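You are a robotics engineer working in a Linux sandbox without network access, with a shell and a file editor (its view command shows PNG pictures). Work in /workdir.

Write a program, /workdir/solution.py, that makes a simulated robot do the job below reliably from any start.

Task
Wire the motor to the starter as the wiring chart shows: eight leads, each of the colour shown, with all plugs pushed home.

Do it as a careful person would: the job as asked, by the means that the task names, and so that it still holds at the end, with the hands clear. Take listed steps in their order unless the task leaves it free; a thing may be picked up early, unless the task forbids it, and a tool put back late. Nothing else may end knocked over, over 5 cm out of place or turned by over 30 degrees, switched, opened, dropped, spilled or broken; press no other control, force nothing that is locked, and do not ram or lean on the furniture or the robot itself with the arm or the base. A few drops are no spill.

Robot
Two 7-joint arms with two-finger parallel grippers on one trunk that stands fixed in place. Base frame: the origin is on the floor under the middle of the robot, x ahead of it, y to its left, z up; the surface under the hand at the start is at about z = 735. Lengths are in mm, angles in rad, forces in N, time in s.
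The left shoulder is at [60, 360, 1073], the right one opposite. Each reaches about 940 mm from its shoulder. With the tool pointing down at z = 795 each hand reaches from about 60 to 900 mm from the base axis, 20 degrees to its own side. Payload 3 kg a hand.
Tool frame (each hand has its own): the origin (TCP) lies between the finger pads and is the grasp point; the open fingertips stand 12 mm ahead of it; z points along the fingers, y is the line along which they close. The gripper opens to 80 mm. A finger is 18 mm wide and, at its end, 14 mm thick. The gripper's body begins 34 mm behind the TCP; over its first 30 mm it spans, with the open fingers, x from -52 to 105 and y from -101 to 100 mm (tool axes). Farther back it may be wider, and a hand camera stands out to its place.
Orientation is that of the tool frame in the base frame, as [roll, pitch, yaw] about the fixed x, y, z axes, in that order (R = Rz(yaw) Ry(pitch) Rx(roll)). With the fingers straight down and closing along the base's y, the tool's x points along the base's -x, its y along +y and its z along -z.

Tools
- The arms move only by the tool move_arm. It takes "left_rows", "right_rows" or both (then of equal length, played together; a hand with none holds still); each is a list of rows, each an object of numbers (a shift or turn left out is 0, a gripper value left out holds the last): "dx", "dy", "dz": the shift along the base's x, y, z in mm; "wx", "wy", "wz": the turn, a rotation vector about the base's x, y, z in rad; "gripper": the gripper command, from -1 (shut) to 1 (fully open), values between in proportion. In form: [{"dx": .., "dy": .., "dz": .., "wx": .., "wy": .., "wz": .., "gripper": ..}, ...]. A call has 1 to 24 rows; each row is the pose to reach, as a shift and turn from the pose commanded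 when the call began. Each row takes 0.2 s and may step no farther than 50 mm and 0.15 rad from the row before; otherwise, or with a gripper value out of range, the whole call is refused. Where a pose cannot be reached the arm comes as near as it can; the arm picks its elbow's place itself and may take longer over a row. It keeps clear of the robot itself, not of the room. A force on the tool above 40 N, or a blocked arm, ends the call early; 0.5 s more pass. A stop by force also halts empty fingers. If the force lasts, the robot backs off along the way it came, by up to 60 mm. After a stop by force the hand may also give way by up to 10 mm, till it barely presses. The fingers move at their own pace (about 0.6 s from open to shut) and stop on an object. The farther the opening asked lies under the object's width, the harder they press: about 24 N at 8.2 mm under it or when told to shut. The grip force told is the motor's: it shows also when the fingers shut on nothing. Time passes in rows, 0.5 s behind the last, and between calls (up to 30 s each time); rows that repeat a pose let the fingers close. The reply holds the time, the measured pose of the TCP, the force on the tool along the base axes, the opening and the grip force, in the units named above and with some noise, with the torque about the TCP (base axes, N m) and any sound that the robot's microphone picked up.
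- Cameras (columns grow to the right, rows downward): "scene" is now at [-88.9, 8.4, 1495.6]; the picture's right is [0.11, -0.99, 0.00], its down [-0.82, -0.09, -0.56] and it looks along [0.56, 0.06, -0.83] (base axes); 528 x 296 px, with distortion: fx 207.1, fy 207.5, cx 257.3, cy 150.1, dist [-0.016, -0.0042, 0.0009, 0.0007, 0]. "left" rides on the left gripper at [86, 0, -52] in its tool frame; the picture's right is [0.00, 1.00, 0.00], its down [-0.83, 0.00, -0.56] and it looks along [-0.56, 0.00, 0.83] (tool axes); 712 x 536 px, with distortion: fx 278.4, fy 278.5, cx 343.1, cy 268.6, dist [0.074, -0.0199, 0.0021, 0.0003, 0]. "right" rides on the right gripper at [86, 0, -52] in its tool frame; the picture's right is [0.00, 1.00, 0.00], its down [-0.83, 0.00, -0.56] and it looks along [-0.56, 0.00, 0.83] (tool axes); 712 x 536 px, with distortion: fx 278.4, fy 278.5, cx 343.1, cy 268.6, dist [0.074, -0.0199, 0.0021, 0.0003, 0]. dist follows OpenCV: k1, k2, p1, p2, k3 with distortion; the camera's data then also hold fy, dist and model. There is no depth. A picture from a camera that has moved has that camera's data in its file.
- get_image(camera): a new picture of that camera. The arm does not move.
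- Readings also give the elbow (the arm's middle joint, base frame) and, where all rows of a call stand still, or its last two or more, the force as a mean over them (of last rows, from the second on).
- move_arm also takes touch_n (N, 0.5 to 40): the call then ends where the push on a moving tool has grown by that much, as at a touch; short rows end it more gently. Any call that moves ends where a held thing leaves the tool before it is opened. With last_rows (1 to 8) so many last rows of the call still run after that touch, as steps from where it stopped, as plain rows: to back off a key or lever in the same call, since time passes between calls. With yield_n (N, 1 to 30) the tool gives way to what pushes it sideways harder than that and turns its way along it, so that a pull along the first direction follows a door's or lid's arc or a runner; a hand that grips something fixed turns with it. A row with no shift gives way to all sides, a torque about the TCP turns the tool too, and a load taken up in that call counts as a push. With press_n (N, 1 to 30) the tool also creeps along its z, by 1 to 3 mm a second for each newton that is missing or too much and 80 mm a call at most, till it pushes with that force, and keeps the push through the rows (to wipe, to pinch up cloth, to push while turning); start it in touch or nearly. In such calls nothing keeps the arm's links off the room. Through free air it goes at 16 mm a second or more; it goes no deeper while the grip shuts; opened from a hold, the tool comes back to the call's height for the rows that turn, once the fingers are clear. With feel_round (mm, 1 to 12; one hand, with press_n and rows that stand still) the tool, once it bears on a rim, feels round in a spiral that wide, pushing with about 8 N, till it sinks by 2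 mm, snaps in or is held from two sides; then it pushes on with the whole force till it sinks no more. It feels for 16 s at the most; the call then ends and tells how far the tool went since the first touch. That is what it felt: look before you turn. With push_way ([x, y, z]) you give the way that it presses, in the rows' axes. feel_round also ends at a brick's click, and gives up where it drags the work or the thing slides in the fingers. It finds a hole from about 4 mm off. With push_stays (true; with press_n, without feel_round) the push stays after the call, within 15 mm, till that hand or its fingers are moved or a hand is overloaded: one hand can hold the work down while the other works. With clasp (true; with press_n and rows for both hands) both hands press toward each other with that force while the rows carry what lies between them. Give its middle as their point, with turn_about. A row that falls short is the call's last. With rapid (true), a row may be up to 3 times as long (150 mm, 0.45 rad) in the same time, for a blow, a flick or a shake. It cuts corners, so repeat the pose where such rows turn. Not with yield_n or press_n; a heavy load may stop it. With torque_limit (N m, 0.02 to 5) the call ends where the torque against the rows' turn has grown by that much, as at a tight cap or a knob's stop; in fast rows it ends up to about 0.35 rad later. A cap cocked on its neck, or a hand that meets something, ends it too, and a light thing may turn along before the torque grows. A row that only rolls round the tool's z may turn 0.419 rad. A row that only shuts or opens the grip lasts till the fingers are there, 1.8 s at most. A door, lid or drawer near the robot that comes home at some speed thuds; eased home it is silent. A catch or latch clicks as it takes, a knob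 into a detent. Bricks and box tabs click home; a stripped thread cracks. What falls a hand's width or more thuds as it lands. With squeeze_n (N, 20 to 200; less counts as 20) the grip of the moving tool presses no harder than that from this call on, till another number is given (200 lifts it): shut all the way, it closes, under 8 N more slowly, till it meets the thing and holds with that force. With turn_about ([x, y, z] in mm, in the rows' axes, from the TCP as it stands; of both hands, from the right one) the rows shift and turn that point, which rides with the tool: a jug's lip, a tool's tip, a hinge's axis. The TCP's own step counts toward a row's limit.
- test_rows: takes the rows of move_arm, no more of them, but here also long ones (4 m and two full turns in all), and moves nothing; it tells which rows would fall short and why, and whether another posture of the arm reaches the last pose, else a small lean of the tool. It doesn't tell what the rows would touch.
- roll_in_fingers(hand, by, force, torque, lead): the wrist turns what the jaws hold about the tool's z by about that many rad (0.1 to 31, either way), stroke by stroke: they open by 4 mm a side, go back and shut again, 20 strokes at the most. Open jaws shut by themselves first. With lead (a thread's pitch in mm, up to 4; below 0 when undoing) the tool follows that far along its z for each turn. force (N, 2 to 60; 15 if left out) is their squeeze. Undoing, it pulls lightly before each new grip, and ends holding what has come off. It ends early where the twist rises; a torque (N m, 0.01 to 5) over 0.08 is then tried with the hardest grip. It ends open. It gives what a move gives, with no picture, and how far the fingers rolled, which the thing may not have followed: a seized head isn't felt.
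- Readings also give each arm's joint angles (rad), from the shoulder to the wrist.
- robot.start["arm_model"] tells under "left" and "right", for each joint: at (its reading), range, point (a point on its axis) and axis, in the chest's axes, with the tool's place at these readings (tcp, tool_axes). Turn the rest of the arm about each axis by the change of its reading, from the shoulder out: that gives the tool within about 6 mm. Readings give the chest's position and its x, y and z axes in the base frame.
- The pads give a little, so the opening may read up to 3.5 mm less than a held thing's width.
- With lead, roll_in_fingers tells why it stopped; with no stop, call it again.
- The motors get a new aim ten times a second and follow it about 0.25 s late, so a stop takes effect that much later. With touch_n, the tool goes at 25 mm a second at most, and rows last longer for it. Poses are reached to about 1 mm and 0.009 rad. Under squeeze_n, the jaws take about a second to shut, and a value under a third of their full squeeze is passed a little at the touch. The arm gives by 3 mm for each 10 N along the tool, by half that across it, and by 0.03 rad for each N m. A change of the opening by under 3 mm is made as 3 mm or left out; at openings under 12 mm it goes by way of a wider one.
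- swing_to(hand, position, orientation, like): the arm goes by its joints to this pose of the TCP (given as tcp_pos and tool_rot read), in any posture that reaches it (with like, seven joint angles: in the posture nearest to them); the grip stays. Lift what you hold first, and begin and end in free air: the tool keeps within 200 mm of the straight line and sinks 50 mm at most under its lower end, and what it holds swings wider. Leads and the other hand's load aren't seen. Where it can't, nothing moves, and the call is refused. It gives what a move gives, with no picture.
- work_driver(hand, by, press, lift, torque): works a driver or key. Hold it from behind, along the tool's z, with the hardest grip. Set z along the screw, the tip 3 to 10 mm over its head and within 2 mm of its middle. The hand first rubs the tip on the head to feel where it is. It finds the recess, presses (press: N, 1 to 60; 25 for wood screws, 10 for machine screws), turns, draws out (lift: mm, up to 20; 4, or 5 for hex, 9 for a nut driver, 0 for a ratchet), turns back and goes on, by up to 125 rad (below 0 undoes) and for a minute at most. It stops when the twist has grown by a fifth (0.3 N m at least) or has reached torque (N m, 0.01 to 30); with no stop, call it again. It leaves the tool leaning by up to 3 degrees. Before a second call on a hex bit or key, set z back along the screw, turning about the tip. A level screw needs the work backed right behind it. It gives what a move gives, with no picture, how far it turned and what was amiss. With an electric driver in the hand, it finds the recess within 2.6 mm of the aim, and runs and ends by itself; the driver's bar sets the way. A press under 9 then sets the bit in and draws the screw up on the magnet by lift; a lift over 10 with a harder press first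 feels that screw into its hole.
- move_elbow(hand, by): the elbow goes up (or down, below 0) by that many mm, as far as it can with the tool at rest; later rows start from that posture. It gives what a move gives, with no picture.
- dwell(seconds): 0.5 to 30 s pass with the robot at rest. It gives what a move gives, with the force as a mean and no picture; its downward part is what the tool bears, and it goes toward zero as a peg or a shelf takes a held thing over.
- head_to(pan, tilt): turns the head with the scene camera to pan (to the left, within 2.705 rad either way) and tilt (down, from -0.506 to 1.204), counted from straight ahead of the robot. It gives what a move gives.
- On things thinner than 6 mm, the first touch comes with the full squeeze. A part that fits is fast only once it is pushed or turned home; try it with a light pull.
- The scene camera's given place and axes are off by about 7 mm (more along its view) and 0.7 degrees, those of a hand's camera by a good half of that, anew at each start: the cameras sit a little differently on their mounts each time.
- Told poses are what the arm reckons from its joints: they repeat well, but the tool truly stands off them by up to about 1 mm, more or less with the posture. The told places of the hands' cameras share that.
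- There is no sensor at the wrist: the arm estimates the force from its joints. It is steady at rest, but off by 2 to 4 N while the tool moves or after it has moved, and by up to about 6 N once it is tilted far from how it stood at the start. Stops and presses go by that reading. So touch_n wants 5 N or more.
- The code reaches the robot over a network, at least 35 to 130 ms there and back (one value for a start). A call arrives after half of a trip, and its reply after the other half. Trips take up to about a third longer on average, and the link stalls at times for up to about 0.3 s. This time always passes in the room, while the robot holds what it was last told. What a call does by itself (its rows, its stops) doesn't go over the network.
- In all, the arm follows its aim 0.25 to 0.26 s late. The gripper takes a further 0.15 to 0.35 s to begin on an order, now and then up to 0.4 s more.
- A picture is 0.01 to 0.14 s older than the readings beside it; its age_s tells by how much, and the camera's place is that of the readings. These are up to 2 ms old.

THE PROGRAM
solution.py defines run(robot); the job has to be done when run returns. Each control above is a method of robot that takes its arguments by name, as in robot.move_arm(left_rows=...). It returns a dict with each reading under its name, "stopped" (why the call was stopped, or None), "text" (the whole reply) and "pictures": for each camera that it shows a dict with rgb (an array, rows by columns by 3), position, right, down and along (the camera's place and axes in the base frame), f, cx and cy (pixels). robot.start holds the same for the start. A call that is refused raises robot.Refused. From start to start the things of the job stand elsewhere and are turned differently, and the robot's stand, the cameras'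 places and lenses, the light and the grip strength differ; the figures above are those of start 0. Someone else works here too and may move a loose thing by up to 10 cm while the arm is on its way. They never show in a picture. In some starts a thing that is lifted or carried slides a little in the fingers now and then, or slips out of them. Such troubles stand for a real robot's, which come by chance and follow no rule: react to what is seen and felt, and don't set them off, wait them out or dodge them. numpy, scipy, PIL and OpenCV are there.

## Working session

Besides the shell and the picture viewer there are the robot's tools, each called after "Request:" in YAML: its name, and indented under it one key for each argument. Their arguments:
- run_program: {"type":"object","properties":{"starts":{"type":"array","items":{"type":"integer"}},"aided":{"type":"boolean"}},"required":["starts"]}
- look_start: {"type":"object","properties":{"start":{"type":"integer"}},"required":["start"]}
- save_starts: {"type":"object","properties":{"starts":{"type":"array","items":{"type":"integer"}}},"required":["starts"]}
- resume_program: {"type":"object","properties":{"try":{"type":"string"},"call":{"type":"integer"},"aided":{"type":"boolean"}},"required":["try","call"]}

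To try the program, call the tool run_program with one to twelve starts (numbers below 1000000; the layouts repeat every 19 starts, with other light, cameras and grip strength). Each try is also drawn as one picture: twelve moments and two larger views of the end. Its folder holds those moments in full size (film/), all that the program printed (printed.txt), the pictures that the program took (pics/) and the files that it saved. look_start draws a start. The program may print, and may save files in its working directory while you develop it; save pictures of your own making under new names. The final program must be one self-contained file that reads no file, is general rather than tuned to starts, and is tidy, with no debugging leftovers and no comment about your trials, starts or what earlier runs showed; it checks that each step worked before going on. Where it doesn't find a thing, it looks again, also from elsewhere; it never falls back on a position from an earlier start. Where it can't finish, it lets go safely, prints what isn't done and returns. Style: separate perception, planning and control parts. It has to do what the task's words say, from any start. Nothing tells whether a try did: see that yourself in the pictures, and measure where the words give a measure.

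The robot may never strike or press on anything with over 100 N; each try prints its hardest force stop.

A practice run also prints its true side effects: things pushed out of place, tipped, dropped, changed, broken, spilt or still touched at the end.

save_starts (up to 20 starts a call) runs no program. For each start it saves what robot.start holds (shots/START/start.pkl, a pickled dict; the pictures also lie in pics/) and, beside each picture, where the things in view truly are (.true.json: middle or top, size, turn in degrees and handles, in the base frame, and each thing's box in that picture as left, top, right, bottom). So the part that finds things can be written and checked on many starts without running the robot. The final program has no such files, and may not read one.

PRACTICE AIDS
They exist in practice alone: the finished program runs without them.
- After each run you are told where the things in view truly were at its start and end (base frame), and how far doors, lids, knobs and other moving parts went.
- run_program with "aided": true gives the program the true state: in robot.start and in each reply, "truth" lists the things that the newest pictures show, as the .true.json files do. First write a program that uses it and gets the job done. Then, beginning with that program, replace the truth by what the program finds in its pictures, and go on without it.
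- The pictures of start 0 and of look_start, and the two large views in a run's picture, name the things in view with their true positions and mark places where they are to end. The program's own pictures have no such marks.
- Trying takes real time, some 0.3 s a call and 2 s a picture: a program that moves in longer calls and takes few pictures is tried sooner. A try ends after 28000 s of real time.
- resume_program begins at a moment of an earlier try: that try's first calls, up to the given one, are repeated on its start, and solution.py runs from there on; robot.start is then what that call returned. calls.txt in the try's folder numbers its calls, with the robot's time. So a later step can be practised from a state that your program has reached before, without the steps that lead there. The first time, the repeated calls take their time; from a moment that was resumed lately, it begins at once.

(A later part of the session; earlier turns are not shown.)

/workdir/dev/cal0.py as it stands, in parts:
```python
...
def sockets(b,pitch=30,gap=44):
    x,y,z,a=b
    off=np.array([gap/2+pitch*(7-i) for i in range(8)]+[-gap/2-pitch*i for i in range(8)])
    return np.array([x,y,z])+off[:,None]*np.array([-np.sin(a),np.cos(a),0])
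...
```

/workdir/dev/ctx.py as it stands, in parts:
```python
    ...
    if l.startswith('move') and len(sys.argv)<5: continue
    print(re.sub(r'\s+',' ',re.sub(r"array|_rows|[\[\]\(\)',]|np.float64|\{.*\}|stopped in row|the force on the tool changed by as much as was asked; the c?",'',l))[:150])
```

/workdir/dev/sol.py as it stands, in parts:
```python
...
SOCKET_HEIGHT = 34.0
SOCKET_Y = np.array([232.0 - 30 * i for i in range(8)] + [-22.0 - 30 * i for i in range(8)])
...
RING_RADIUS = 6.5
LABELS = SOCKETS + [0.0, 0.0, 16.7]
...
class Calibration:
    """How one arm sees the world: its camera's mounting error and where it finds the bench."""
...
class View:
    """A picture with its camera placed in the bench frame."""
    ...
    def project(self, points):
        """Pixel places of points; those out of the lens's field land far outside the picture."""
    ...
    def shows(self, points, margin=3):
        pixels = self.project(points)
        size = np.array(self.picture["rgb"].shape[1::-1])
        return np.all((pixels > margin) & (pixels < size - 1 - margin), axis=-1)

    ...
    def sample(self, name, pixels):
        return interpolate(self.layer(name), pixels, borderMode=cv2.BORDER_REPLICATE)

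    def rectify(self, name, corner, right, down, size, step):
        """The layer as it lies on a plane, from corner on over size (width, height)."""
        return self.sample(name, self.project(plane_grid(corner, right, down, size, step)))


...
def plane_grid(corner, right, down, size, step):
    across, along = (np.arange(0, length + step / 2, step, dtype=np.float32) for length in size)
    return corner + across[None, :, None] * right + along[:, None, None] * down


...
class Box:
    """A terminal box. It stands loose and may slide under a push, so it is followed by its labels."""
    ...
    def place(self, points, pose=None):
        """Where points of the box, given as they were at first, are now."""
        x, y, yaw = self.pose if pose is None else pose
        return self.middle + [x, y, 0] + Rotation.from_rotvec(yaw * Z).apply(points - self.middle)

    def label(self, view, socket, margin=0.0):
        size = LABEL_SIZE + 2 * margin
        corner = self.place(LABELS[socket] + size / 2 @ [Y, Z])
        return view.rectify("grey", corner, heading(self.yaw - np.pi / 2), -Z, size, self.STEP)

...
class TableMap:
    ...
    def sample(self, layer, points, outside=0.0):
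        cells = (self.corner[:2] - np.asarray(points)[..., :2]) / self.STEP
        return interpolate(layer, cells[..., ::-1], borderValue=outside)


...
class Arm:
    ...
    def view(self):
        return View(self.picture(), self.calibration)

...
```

```bash
cd /workdir && cp -r src tmp/src_021 && grep -h "^cal left" runs/021_*/dev.txt runs/015_start[013-69]/dev.txt | sed 's/array//g; s/np.float64//g' | cut -c1-150; cat > tmp/b3.py <<'E'
import sys,pickle,glob; sys.path.insert(0,'dev')
from sol import *
np.set_printoptions(precision=2,suppress=True,linewidth=180)
def load(d,n):
    L=[]
    with open(d+'/log.pkl','rb') as f:
        try:
            while len(L)<n: L.append(pickle.load(f))
        except EOFError: pass
    return L
def rows(view):
    step, corner = 2.0, np.array([1000.0, 700.0, SOCKET_HEIGHT])
    grid = plane_grid(corner, -Y, -X, (1200, 700), step)
    grey = np.log(view.sample("grey", view.project(grid)) + 10)
    core = cv2.blur(grey, (4, 5))
    beside = np.minimum(np.roll(core, 6, axis=1), np.roll(core, -6, axis=1))
    darkness = np.clip(np.minimum(beside, np.roll(core, -12, axis=0)) - core, 0, 0.6)*view.shows(grid)
    yaws=np.radians(np.arange(-30, 30.1, 1.0))
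    offs=(SOCKET_Y[:8]-127)/step
    tot=np.array([sum(np.roll(darkness,(round(-y*np.sin(yaw)),round(y*np.cos(yaw))),axis=(0,1)) for y in offs) for yaw in yaws])
    best=tot.max(axis=0); out=[]
    for k in range(2):
        r,c=np.unravel_index(best.argmax(),best.shape)
        b2=best.copy(); b2[r-6:r+7,c-4:c+5]=0
        second=b2[:,max(c-110,0):c+110].max()
        out.append((grid[r,c][:2].round(),np.degrees(yaws[tot[:,r,c].argmax()]).round(),best[r,c].round(2),second.round(2)))
        best[:,max(c-110,0):c+110]=0
    return sorted(out,key=lambda o:-o[0][1]),best.max().round(2)
if __name__=='__main__':
  for d in sorted(glob.glob('runs/021_start*')+glob.glob('runs/015_start[013-69]')):
    L=load(d,20); b=L[-1]['cal'][1]
    o,rest=rows(View(L[0]['pic'],Calibration()))
    print(d[5:],[((m-b[:2]-[0,s*127]).round().tolist(),float(y),float(t),float(u)) for (m,y,t,u),s in zip(o,(1,-1))],rest)
E
python3 tmp/b3.py | sed 's/\([0-9]\.[0-9][0-9]\)[0-9]*/\1/g'
```

```text
cal left (([-2.9,  0.9, -5.4]), ([ 0.1, -0.5, -0.1]), ([570.6, 139.5, 734.3]), (-0.11283761921075433))
cal left None
cal left None
cal left (([ 2.1, -0.5, -1.9]), ([-0.2,  0.3,  0.3]), ([722.8,  90.3, 735.3]), (-0.20992765138353783))
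cal left (([-4.2,  2. ,  3.3]), ([-0.2, -0.1, -0.4]), ([673.2, 139.9, 735.6]), (0.07461242206403577))
cal left (([-0.8, -1.1,  4.9]), ([ 0.2, -0.8,  0.2]), ([571.8, 139.7, 733.8]), (0.06697701666097522))
cal left (([-3.9, -0.3,  3.6]), ([-0. ,  0.1, -0.1]), ([672.5,  40.3, 734.4]), (0.00843779802627958))
cal left (([1. , 1.4, 4. ]), ([ 0.1, -0.6,  0.2]), ([622.6,  90.5, 733.9]), (-0.19393847051890667))
cal left (([-0.1, -2.5,  1.6]), ([-0.2,  0.4, -0.3]), ([623.3,  -9.5, 734.8]), (0.1511116386972443))
cal left (([4. , 4. , 0.2]), ([-0.4, -0. ,  0.4]), ([671.2,  39.8, 735.7]), (-0.081846370733615))
cal left (([ 3.3, -3.2,  2.4]), ([-0.2,  0. ,  0.4]), ([571.4, -10.7, 734.8]), (-0.2701612950823584))
cal left (([-0.6, -1.1,  0.4]), ([0.5, 0. , 0.1]), ([622.4,  -8.9, 735.3]), (-0.05725784765674759))
cal left (([-0.8, -1. , -0.5]), ([ 0.1, -0.3,  0.2]), ([671.6, 140.9, 735.7]), (0.07169618110451006))
cal left (([-0.9,  0.4, -2.5]), ([ 0.1, -0.5, -0.2]), ([572.1, 141. , 735.4]), (0.07696871486924536))
cal left (([ 2.5,  0.9, -0.6]), ([-0.1,  0.7,  0.1]), ([672.5, 139.7, 735.9]), (0.1103188053542401))
cal left (([ 2.1, -1.1, -2.3]), ([ 0.4, -0.1, -0.5]), ([522. ,  39.9, 735.4]), (0.17161645887333907))
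cal left (([-1.8,  3.4,  0.2]), ([-0.1,  0.2, -0.1]), ([572. , 139.7, 734.5]), (0.008238778756180398))
cal left (([1.7, 1.8, 0.1]), ([ 0.3,  0.1, -0.2]), ([623. ,  90. , 735.7]), (-0.0020423327628034857))
cal left (([-1.3, -0.6,  2.2]), ([ 0.3, -0.3, -0.1]), ([622.9,  -9.4, 734.3]), (0.1560931377999947))
cal left (([-1.5, -2.9,  2.4]), ([-0.2,  0.1,  0.1]), ([572.5,  39.8, 735.3]), (-0.05348830225686349))
015_start0 [([6.0, -24.0], 0.0, 4.19, 4.19), ([-0.0, 6.0], 1.0, 4.80, 4.53)] 1.77
015_start1 [([-7.0, -13.0], -2.0, 4.75, 4.19), ([1.0, -11.0], 0.0, 4.80, 4.67)] 1.73
015_start3 [([7.0, -4.0], 1.0, 4.80, 4.69), ([7.0, 24.0], -2.0, 4.19, 4.19)] 1.99
015_start4 [([-4.0, -3.0], 0.0, 4.19, 4.19), ([-8.0, 1.0], 2.0, 4.53, 4.32)] 1.29
015_start5 [([7.0, -2.0], 1.0, 4.80, 4.75), ([-1.0, -0.0], 1.0, 4.67, 4.42)] 1.68
015_start6 [([5.0, 2.0], -1.0, 4.80, 4.78), ([9.0, 24.0], 0.0, 4.61, 4.19)] 1.43
015_start9 [([7.0, 31.0], 1.0, 4.80, 4.80), ([9.0, 21.0], 0.0, 4.23, 4.19)] 1.72
021_start10 [([4.0, 2.0], 0.0, 4.19, 4.19), ([-2.0, 6.0], 1.0, 4.53, 4.19)] 1.73
021_start11 [([22.0, 3.0], 6.0, 4.80, 4.61), ([24.0, -11.0], -3.0, 4.57, 4.46)] 1.64
021_start12 [([3.0, -8.0], 0.0, 4.80, 4.30), ([5.0, -8.0], -1.0, 4.80, 4.67)] 1.3
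021_start13 [([-2.0, 2.0], 0.0, 4.73, 4.48), ([-0.0, 4.0], -1.0, 4.80, 4.59)] 1.52
021_start14 [([5.0, 9.0], 1.0, 4.19, 4.19), ([7.0, 3.0], -1.0, 4.80, 4.73)] 1.8
021_start15 [([6.0, 2.0], 0.0, 4.80, 4.73), ([2.0, -0.0], 0.0, 4.61, 4.44)] 1.82
021_start16 [([1.0, 0.0], 1.0, 4.80, 4.76), ([-3.0, 2.0], 1.0, 4.73, 4.44)] 1.54
021_start17 [([8.0, -4.0], -2.0, 4.80, 4.78), ([8.0, 18.0], 0.0, 4.63, 4.19)] 1.38
021_start18 [([-8.0, -5.0], 0.0, 4.80, 4.42), ([-14.0, 3.0], 3.0, 4.53, 4.38)] 1.9
021_start2 [([4.0, -6.0], -1.0, 4.80, 4.69), ([6.0, 16.0], 0.0, 4.69, 4.19)] 1.44
021_start7 [([11.0, -31.0], 3.0, 4.80, 4.80), ([13.0, -7.0], -3.0, 4.19, 3.80)] 1.77
021_start8 [([7.0, 5.0], 2.0, 4.80, 4.51), ([9.0, 1.0], 0.0, 4.80, 4.67)] 1.73
```

```bash
cd /workdir && cat > tmp/b4.py <<'E'
exec(open('tmp/b3.py').read().split("def rows")[0])
import time
def rows(view,dbg=False):
    step, corner = 2.0, np.array([1000.0, 700.0, SOCKET_HEIGHT])
    grid = plane_grid(corner, -Y, -X, (1200, 700), step)
    grey = view.sample("grey", view.project(grid))
    along, across = np.mgrid[-8:9, -5:6] * step
    maps=[]
    for stretch in (1.1,1.5,2.0):
        disc = np.clip((np.hypot(along / stretch, across) - RING_RADIUS) / step + 0.5, 0, 1).astype(np.float32)
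        k=int(8-np.ceil(RING_RADIUS*stretch/step)-1); disc=disc[k:17-k] if k>0 else disc
        m=cv2.matchTemplate(grey, disc, cv2.TM_CCOEFF_NORMED)
        maps.append(np.pad(m,[(len(disc)//2,)*2,(5,5)]))
    darkness = np.clip(np.max(maps,axis=0)-0.5,0,1)*view.shows(grid)
    if dbg: cv2.imwrite('tmp/s0.png',np.vstack([cv2.resize(grey,None,fx=2,fy=2)[100:500],cv2.resize(darkness*500,None,fx=2,fy=2)[100:500]]))
    darkness=cv2.dilate(darkness,np.ones((2,2)))
    yaws=np.radians(np.arange(-30, 30.1, 1.0))
    offs=(SOCKET_Y[:8]-127)/step
    tot=np.array([sum(np.roll(darkness,(round(-y*np.sin(yaw)),round(y*np.cos(yaw))),axis=(0,1)) for y in offs) for yaw in yaws])
    best=tot.max(axis=0); out=[]
    for k in range(2):
        r,c=np.unravel_index(best.argmax(),best.shape)
        b2=best.copy(); b2[r-6:r+7,c-4:c+5]=0
        second=b2[:,max(c-110,0):c+110].max()
        out.append((grid[r,c][:2].round(),np.degrees(yaws[tot[:,r,c].argmax()]).round(),best[r,c].round(2),second.round(2)))
        best[:,max(c-110,0):c+110]=0
    return sorted(out,key=lambda o:-o[0][1]),best.max().round(2)
for d in sorted(glob.glob('runs/021_start*')+glob.glob('runs/015_start[013-69]')):
    L=load(d,20); b=L[-1]['cal'][1]
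    o,rest=rows(View(L[0]['pic'],Calibration()),d.endswith('021_start7'))
    print(d[5:],[((m-b[:2]-[0,s*127]).round().tolist(),float(y),float(t),float(u)) for (m,y,t,u),s in zip(o,(1,-1))],rest)
E
python3 tmp/b4.py | sed 's/\([0-9]\.[0-9][0-9]\)[0-9]*/\1/g'
```

```text
015_start0 [([-0.0, 2.0], 0.0, 1.67, 1.64), ([-0.0, 4.0], -1.0, 2.75, 2.60)] 1.35
015_start1 [([-5.0, -11.0], -1.0, 1.99, 1.89), ([-5.0, -9.0], 0.0, 2.75, 2.61)] 0.72
015_start3 [([5.0, -4.0], 0.0, 2.64, 2.51), ([1.0, 26.0], 0.0, 1.33, 1.33)] 0.43
015_start4 [([-8.0, -5.0], -1.0, 1.94, 1.54), ([-10.0, 1.0], -1.0, 2.89, 2.67)] 0.97
015_start5 [([3.0, -2.0], 0.0, 2.39, 2.28), ([3.0, -4.0], -1.0, 2.08, 2.01)] 0.83
015_start6 [([3.0, 2.0], 0.0, 2.89, 2.75), ([1.0, 0.0], -2.0, 0.81, 0.81)] 0.48
015_start9 [([1.0, -1.0], 0.0, 2.56, 2.41), ([1.0, -3.0], -2.0, 1.17, 1.17)] 0.7
021_start10 [([-2.0, 0.0], -1.0, 1.87, 1.46), ([-4.0, 6.0], -1.0, 2.85, 2.67)] 0.93
021_start11 [([18.0, 125.0], 1.0, 1.07, 0.81), ([22.0, 139.0], -1.0, 2.65, 2.45)] 0.57
021_start12 [([-3.0, -10.0], 1.0, 2.73, 2.52), ([-1.0, -8.0], 0.0, 2.40, 2.25)] 0.41
021_start13 [([-4.0, 4.0], 0.0, 1.78, 1.73), ([-6.0, 4.0], -1.0, 2.97, 2.77)] 0.84
021_start14 [([-1.0, 5.0], 2.0, 1.45, 1.44), ([3.0, 3.0], 0.0, 2.47, 2.45)] 0.85
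021_start15 [([-0.0, 2.0], 0.0, 2.70, 2.57), ([-4.0, 2.0], -2.0, 1.52, 1.5)] 0.91
021_start16 [([-3.0, 0.0], 0.0, 2.50, 2.40), ([-1.0, 0.0], 0.0, 2.27, 2.17)] 0.62
021_start17 [([4.0, -6.0], 0.0, 2.96, 2.72), ([2.0, 24.0], -2.0, 0.80, 0.80)] 0.42
021_start18 [([-16.0, -5.0], 1.0, 2.88, 2.75), ([-12.0, -1.0], 2.0, 1.46, 1.40)] 1.03
021_start2 [([2.0, -6.0], 0.0, 3.03, 2.80), ([2.0, 20.0], 0.0, 0.79, 0.79)] 0.45
021_start7 [([7.0, 1.0], 0.0, 2.56, 2.45), ([7.0, 27.0], -2.0, 0.82, 0.81)] 0.52
021_start8 [([-1.0, 3.0], 2.0, 1.75, 1.66), ([3.0, 3.0], 0.0, 2.72, 2.56)] 0.88[ WARN:0@9.605] global loadsave.cpp:1063 imwrite_ Unsupported depth image for selected encoder is fallbacked to CV_8U.
```

View /workdir/tmp/s0.png

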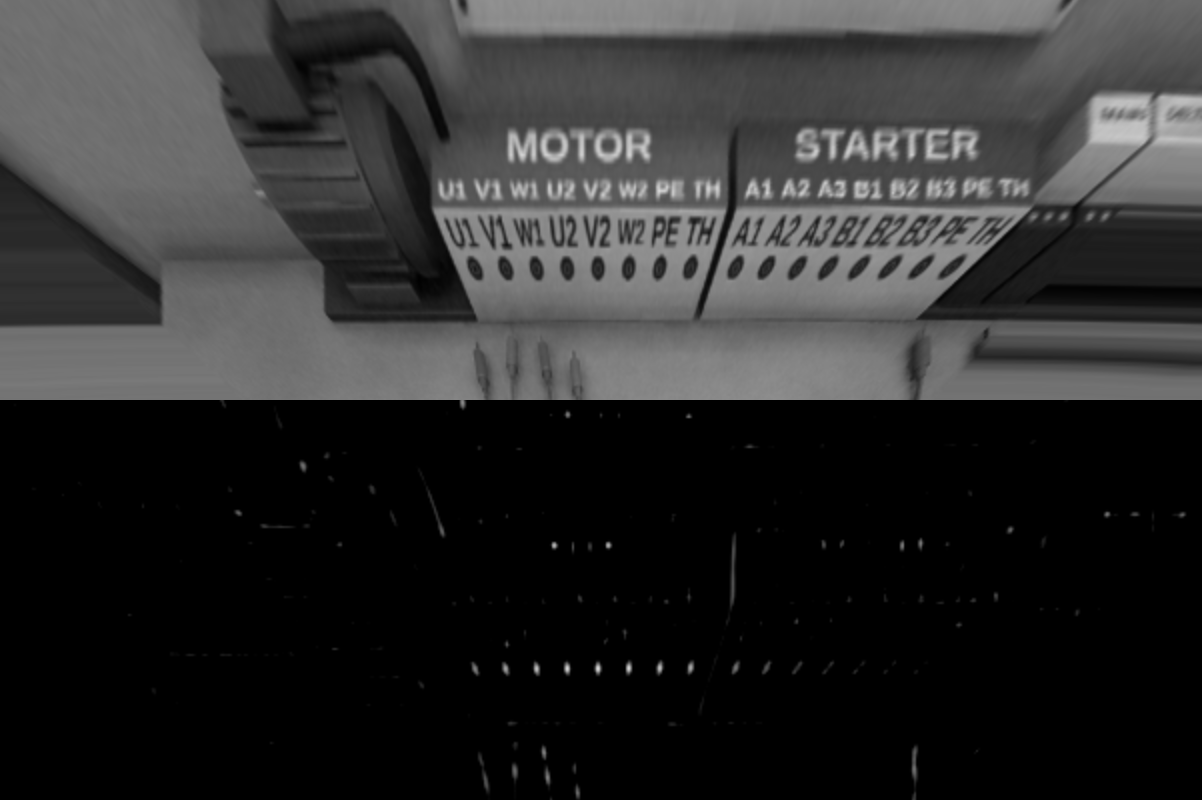

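```bash
cd /workdir && cat > tmp/b4.py <<'E'
exec(open('tmp/b3.py').read().split("def rows")[0])
import time
def ring_template(step):
    offsets = np.arange(-8.5, 8.5 + step / 2, step)
    radius = np.hypot(*np.meshgrid(offsets, offsets))
    return np.clip((radius - RING_RADIUS) + 0.5, 0, 1).astype(np.float32)
def rows(view,dbg=False):
    xs, ys = np.arange(350.0, 950, 2), np.arange(700.0, -500.1, -1)
    template=ring_template(1.0)
    ringness = np.array([cv2.matchTemplate(view.rectify("grey", np.array([x, ys[0] + 8.5, SOCKET_HEIGHT + 8.5]), -Y, -Z, (len(ys) + 16, 17), 1.0), template, cv2.TM_CCOEFF_NORMED)[0] for x in xs])
    grid=np.stack([*np.meshgrid(xs,ys,indexing='ij'),np.full(ringness.shape,34.)],-1)
    darkness = cv2.dilate(np.clip(ringness-0.4,0,1)*view.shows(grid),np.ones((1,3)))
    if dbg: cv2.imwrite('tmp/s0.png',np.clip(darkness*500,0,255).astype(np.uint8)[::-1])
    yaws=np.radians(np.arange(-30, 30.1, 1.0))
    offs=(SOCKET_Y[:8]-127)
    tot=np.array([sum(np.roll(darkness,(round(y*np.sin(yaw)/2),round(y*np.cos(yaw))),axis=(0,1)) for y in offs) for yaw in yaws])
    best=tot.max(axis=0); out=[]
    for k in range(2):
        r,c=np.unravel_index(best.argmax(),best.shape)
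        b2=best.copy(); b2[r-8:r+9,c-10:c+11]=0
        second=b2[:,max(c-220,0):c+220].max()
        out.append((grid[r,c][:2].round(),np.degrees(yaws[tot[:,r,c].argmax()]).round(),best[r,c].round(2),second.round(2)))
        best[:,max(c-220,0):c+220]=0
    return sorted(out,key=lambda o:-o[0][1]),best.max().round(2)
for d in sorted(glob.glob('runs/021_start*')+glob.glob('runs/015_start[013-69]')):
    L=load(d,20); b=L[-1]['cal'][1]; t0=time.time()
    o,rest=rows(View(L[0]['pic'],Calibration()),d.endswith('021_start7'))
    print(d[5:],[((m-b[:2]-[0,s*127]).round().tolist(),float(y),float(t),float(u)) for (m,y,t,u),s in zip(o,(1,-1))],rest,time.time()-t0)
E
python3 tmp/b4.py | sed 's/\([0-9]\.[0-9][0-9]\)[0-9]*/\1/g'
```

```text
015_start0 [([2.0, 5.0], 0.0, 4.48, 3.93), ([2.0, 5.0], 0.0, 4.38, 3.83)] 0.77 3.12
015_start1 [([-7.0, -11.0], 0.0, 4.28, 3.79), ([-5.0, -7.0], 0.0, 4.34, 3.85)] 0.68 2.10
015_start3 [([5.0, -2.0], 0.0, 4.38, 3.92), ([3.0, -3.0], 0.0, 4.34, 3.82)] 0.78 3.21
015_start4 [([-8.0, -4.0], -1.0, 4.07, 3.64), ([-8.0, 1.0], 0.0, 4.09, 3.65)] 0.64 4.85
015_start5 [([5.0, -1.0], 0.0, 4.44, 4.03), ([3.0, -2.0], 0.0, 4.42, 3.88)] 0.72 1.72
015_start6 [([5.0, 3.0], 0.0, 4.32, 3.95), ([5.0, -1.0], 0.0, 4.36, 3.80)] 0.77 4.41
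015_start9 [([3.0, 1.0], 0.0, 4.44, 4.03), ([3.0, -3.0], 0.0, 4.28, 3.77)] 0.61 4.02
021_start10 [([-2.0, 1.0], 0.0, 4.15, 3.73), ([-4.0, 6.0], 0.0, 3.82, 3.52)] 0.65 2.02
021_start11 [([22.0, 6.0], 2.0, 3.92, 3.70), ([22.0, -10.0], -1.0, 3.32, 3.25)] 0.8 2.38
021_start12 [([-3.0, -9.0], 0.0, 4.19, 3.70), ([1.0, -6.0], 0.0, 4.17, 3.69)] 0.98 4.67
021_start13 [([-2.0, 5.0], -1.0, 4.26, 3.78), ([-6.0, 5.0], -1.0, 4.32, 3.77)] 0.84 4.76
021_start14 [([1.0, 8.0], 1.0, 4.21, 3.76), ([3.0, 5.0], 0.0, 4.30, 3.79)] 0.54 4.49
021_start15 [([2.0, 2.0], 0.0, 4.44, 3.90), ([-0.0, -0.0], 0.0, 4.46, 3.91)] 0.79 1.87
021_start16 [([-1.0, 2.0], 0.0, 4.36, 3.83), ([-1.0, 1.0], 0.0, 4.36, 3.81)] 0.77 3.49
021_start17 [([6.0, -4.0], 0.0, 4.46, 3.95), ([4.0, -7.0], 0.0, 4.34, 3.88)] 0.8 1.58
021_start18 [([-16.0, -5.0], 0.0, 3.82, 3.51), ([-14.0, 2.0], 1.0, 4.26, 3.83)] 0.81 2.72
021_start2 [([2.0, -6.0], 0.0, 4.40, 4.01), ([4.0, -10.0], 0.0, 4.19, 3.79)] 0.76 2.66
021_start7 [([9.0, 1.0], 0.0, 4.13, 3.75), ([9.0, -5.0], 0.0, 3.99, 3.63)] 0.93 1.57
021_start8 [([1.0, 5.0], 0.0, 4.34, 3.86), ([5.0, 3.0], 0.0, 4.34, 3.82)] 0.78 2.59
```

```bash
cd /workdir && cat > tmp/b5.py <<'E'
exec(open('tmp/b3.py').read().split("def rows")[0])
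for d in ['runs/021_start7','runs/021_start16']:
    L=load(d,200); T=open(d+'/dev.txt').read().splitlines()
    boxes={0:Box(range(8),View(L[8]['pic'],Calibration(*L[9]['cal']) if 0 else Calibration(*L[17]['cal']))),8:None}
    cr=[r for r in L[18:] if r['arm']=='right'][0]['cal']
    boxes[8]=Box(range(8,16),View(L[16]['pic'],Calibration(*cr)))
    res=[]
    for i,l in enumerate(T):
        if l.startswith('box') and T[i-1].startswith('PIC'):
            k=int(T[i-1].split()[1])
            if k>=len(L): break
            v=View(L[k]['pic'],Calibration(*L[k]['cal'])); b=boxes[int(l.split()[1])]
            row=[]
            for dy in (0,30,-30,60,-60,90,-90):
                b.pose=np.array([0,dy,0.])
                sc=[cv2.matchTemplate(b.label(v,s,14),lab,cv2.TM_CCOEFF_NORMED).max() for s,lab in zip(b.sockets,b.labels) if v.shows(b.place(LABELS[s]),margin=20)]
                row.append(np.sort(np.r_[sc,0,0,0])[::-1][:3])
            res.append(np.r_[row[0],np.max(row[1:],axis=0),b.sockets[0]])
    res=np.array(res); print(d,len(res))
    for b in (0,8):
        r=res[res[:,-1]==b]; print(' true top3 min',r[:,:3].min(0),'false top3 max',r[:,3:6].max(0))
E
python3 tmp/b5.py
```

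```text
runs/021_start7 46
 true top3 min [0.97 0.97 0.97] false top3 max [0.85 0.81 0.78]
 true top3 min [0.95 0.94 0.94] false top3 max [0.91 0.9  0.84]
runs/021_start16 34
 true top3 min [0.98 0.97 0.97] false top3 max [0.88 0.81 0.78]
 true top3 min [0.96 0.96 0.96] false top3 max [0.9  0.89 0.82]
```

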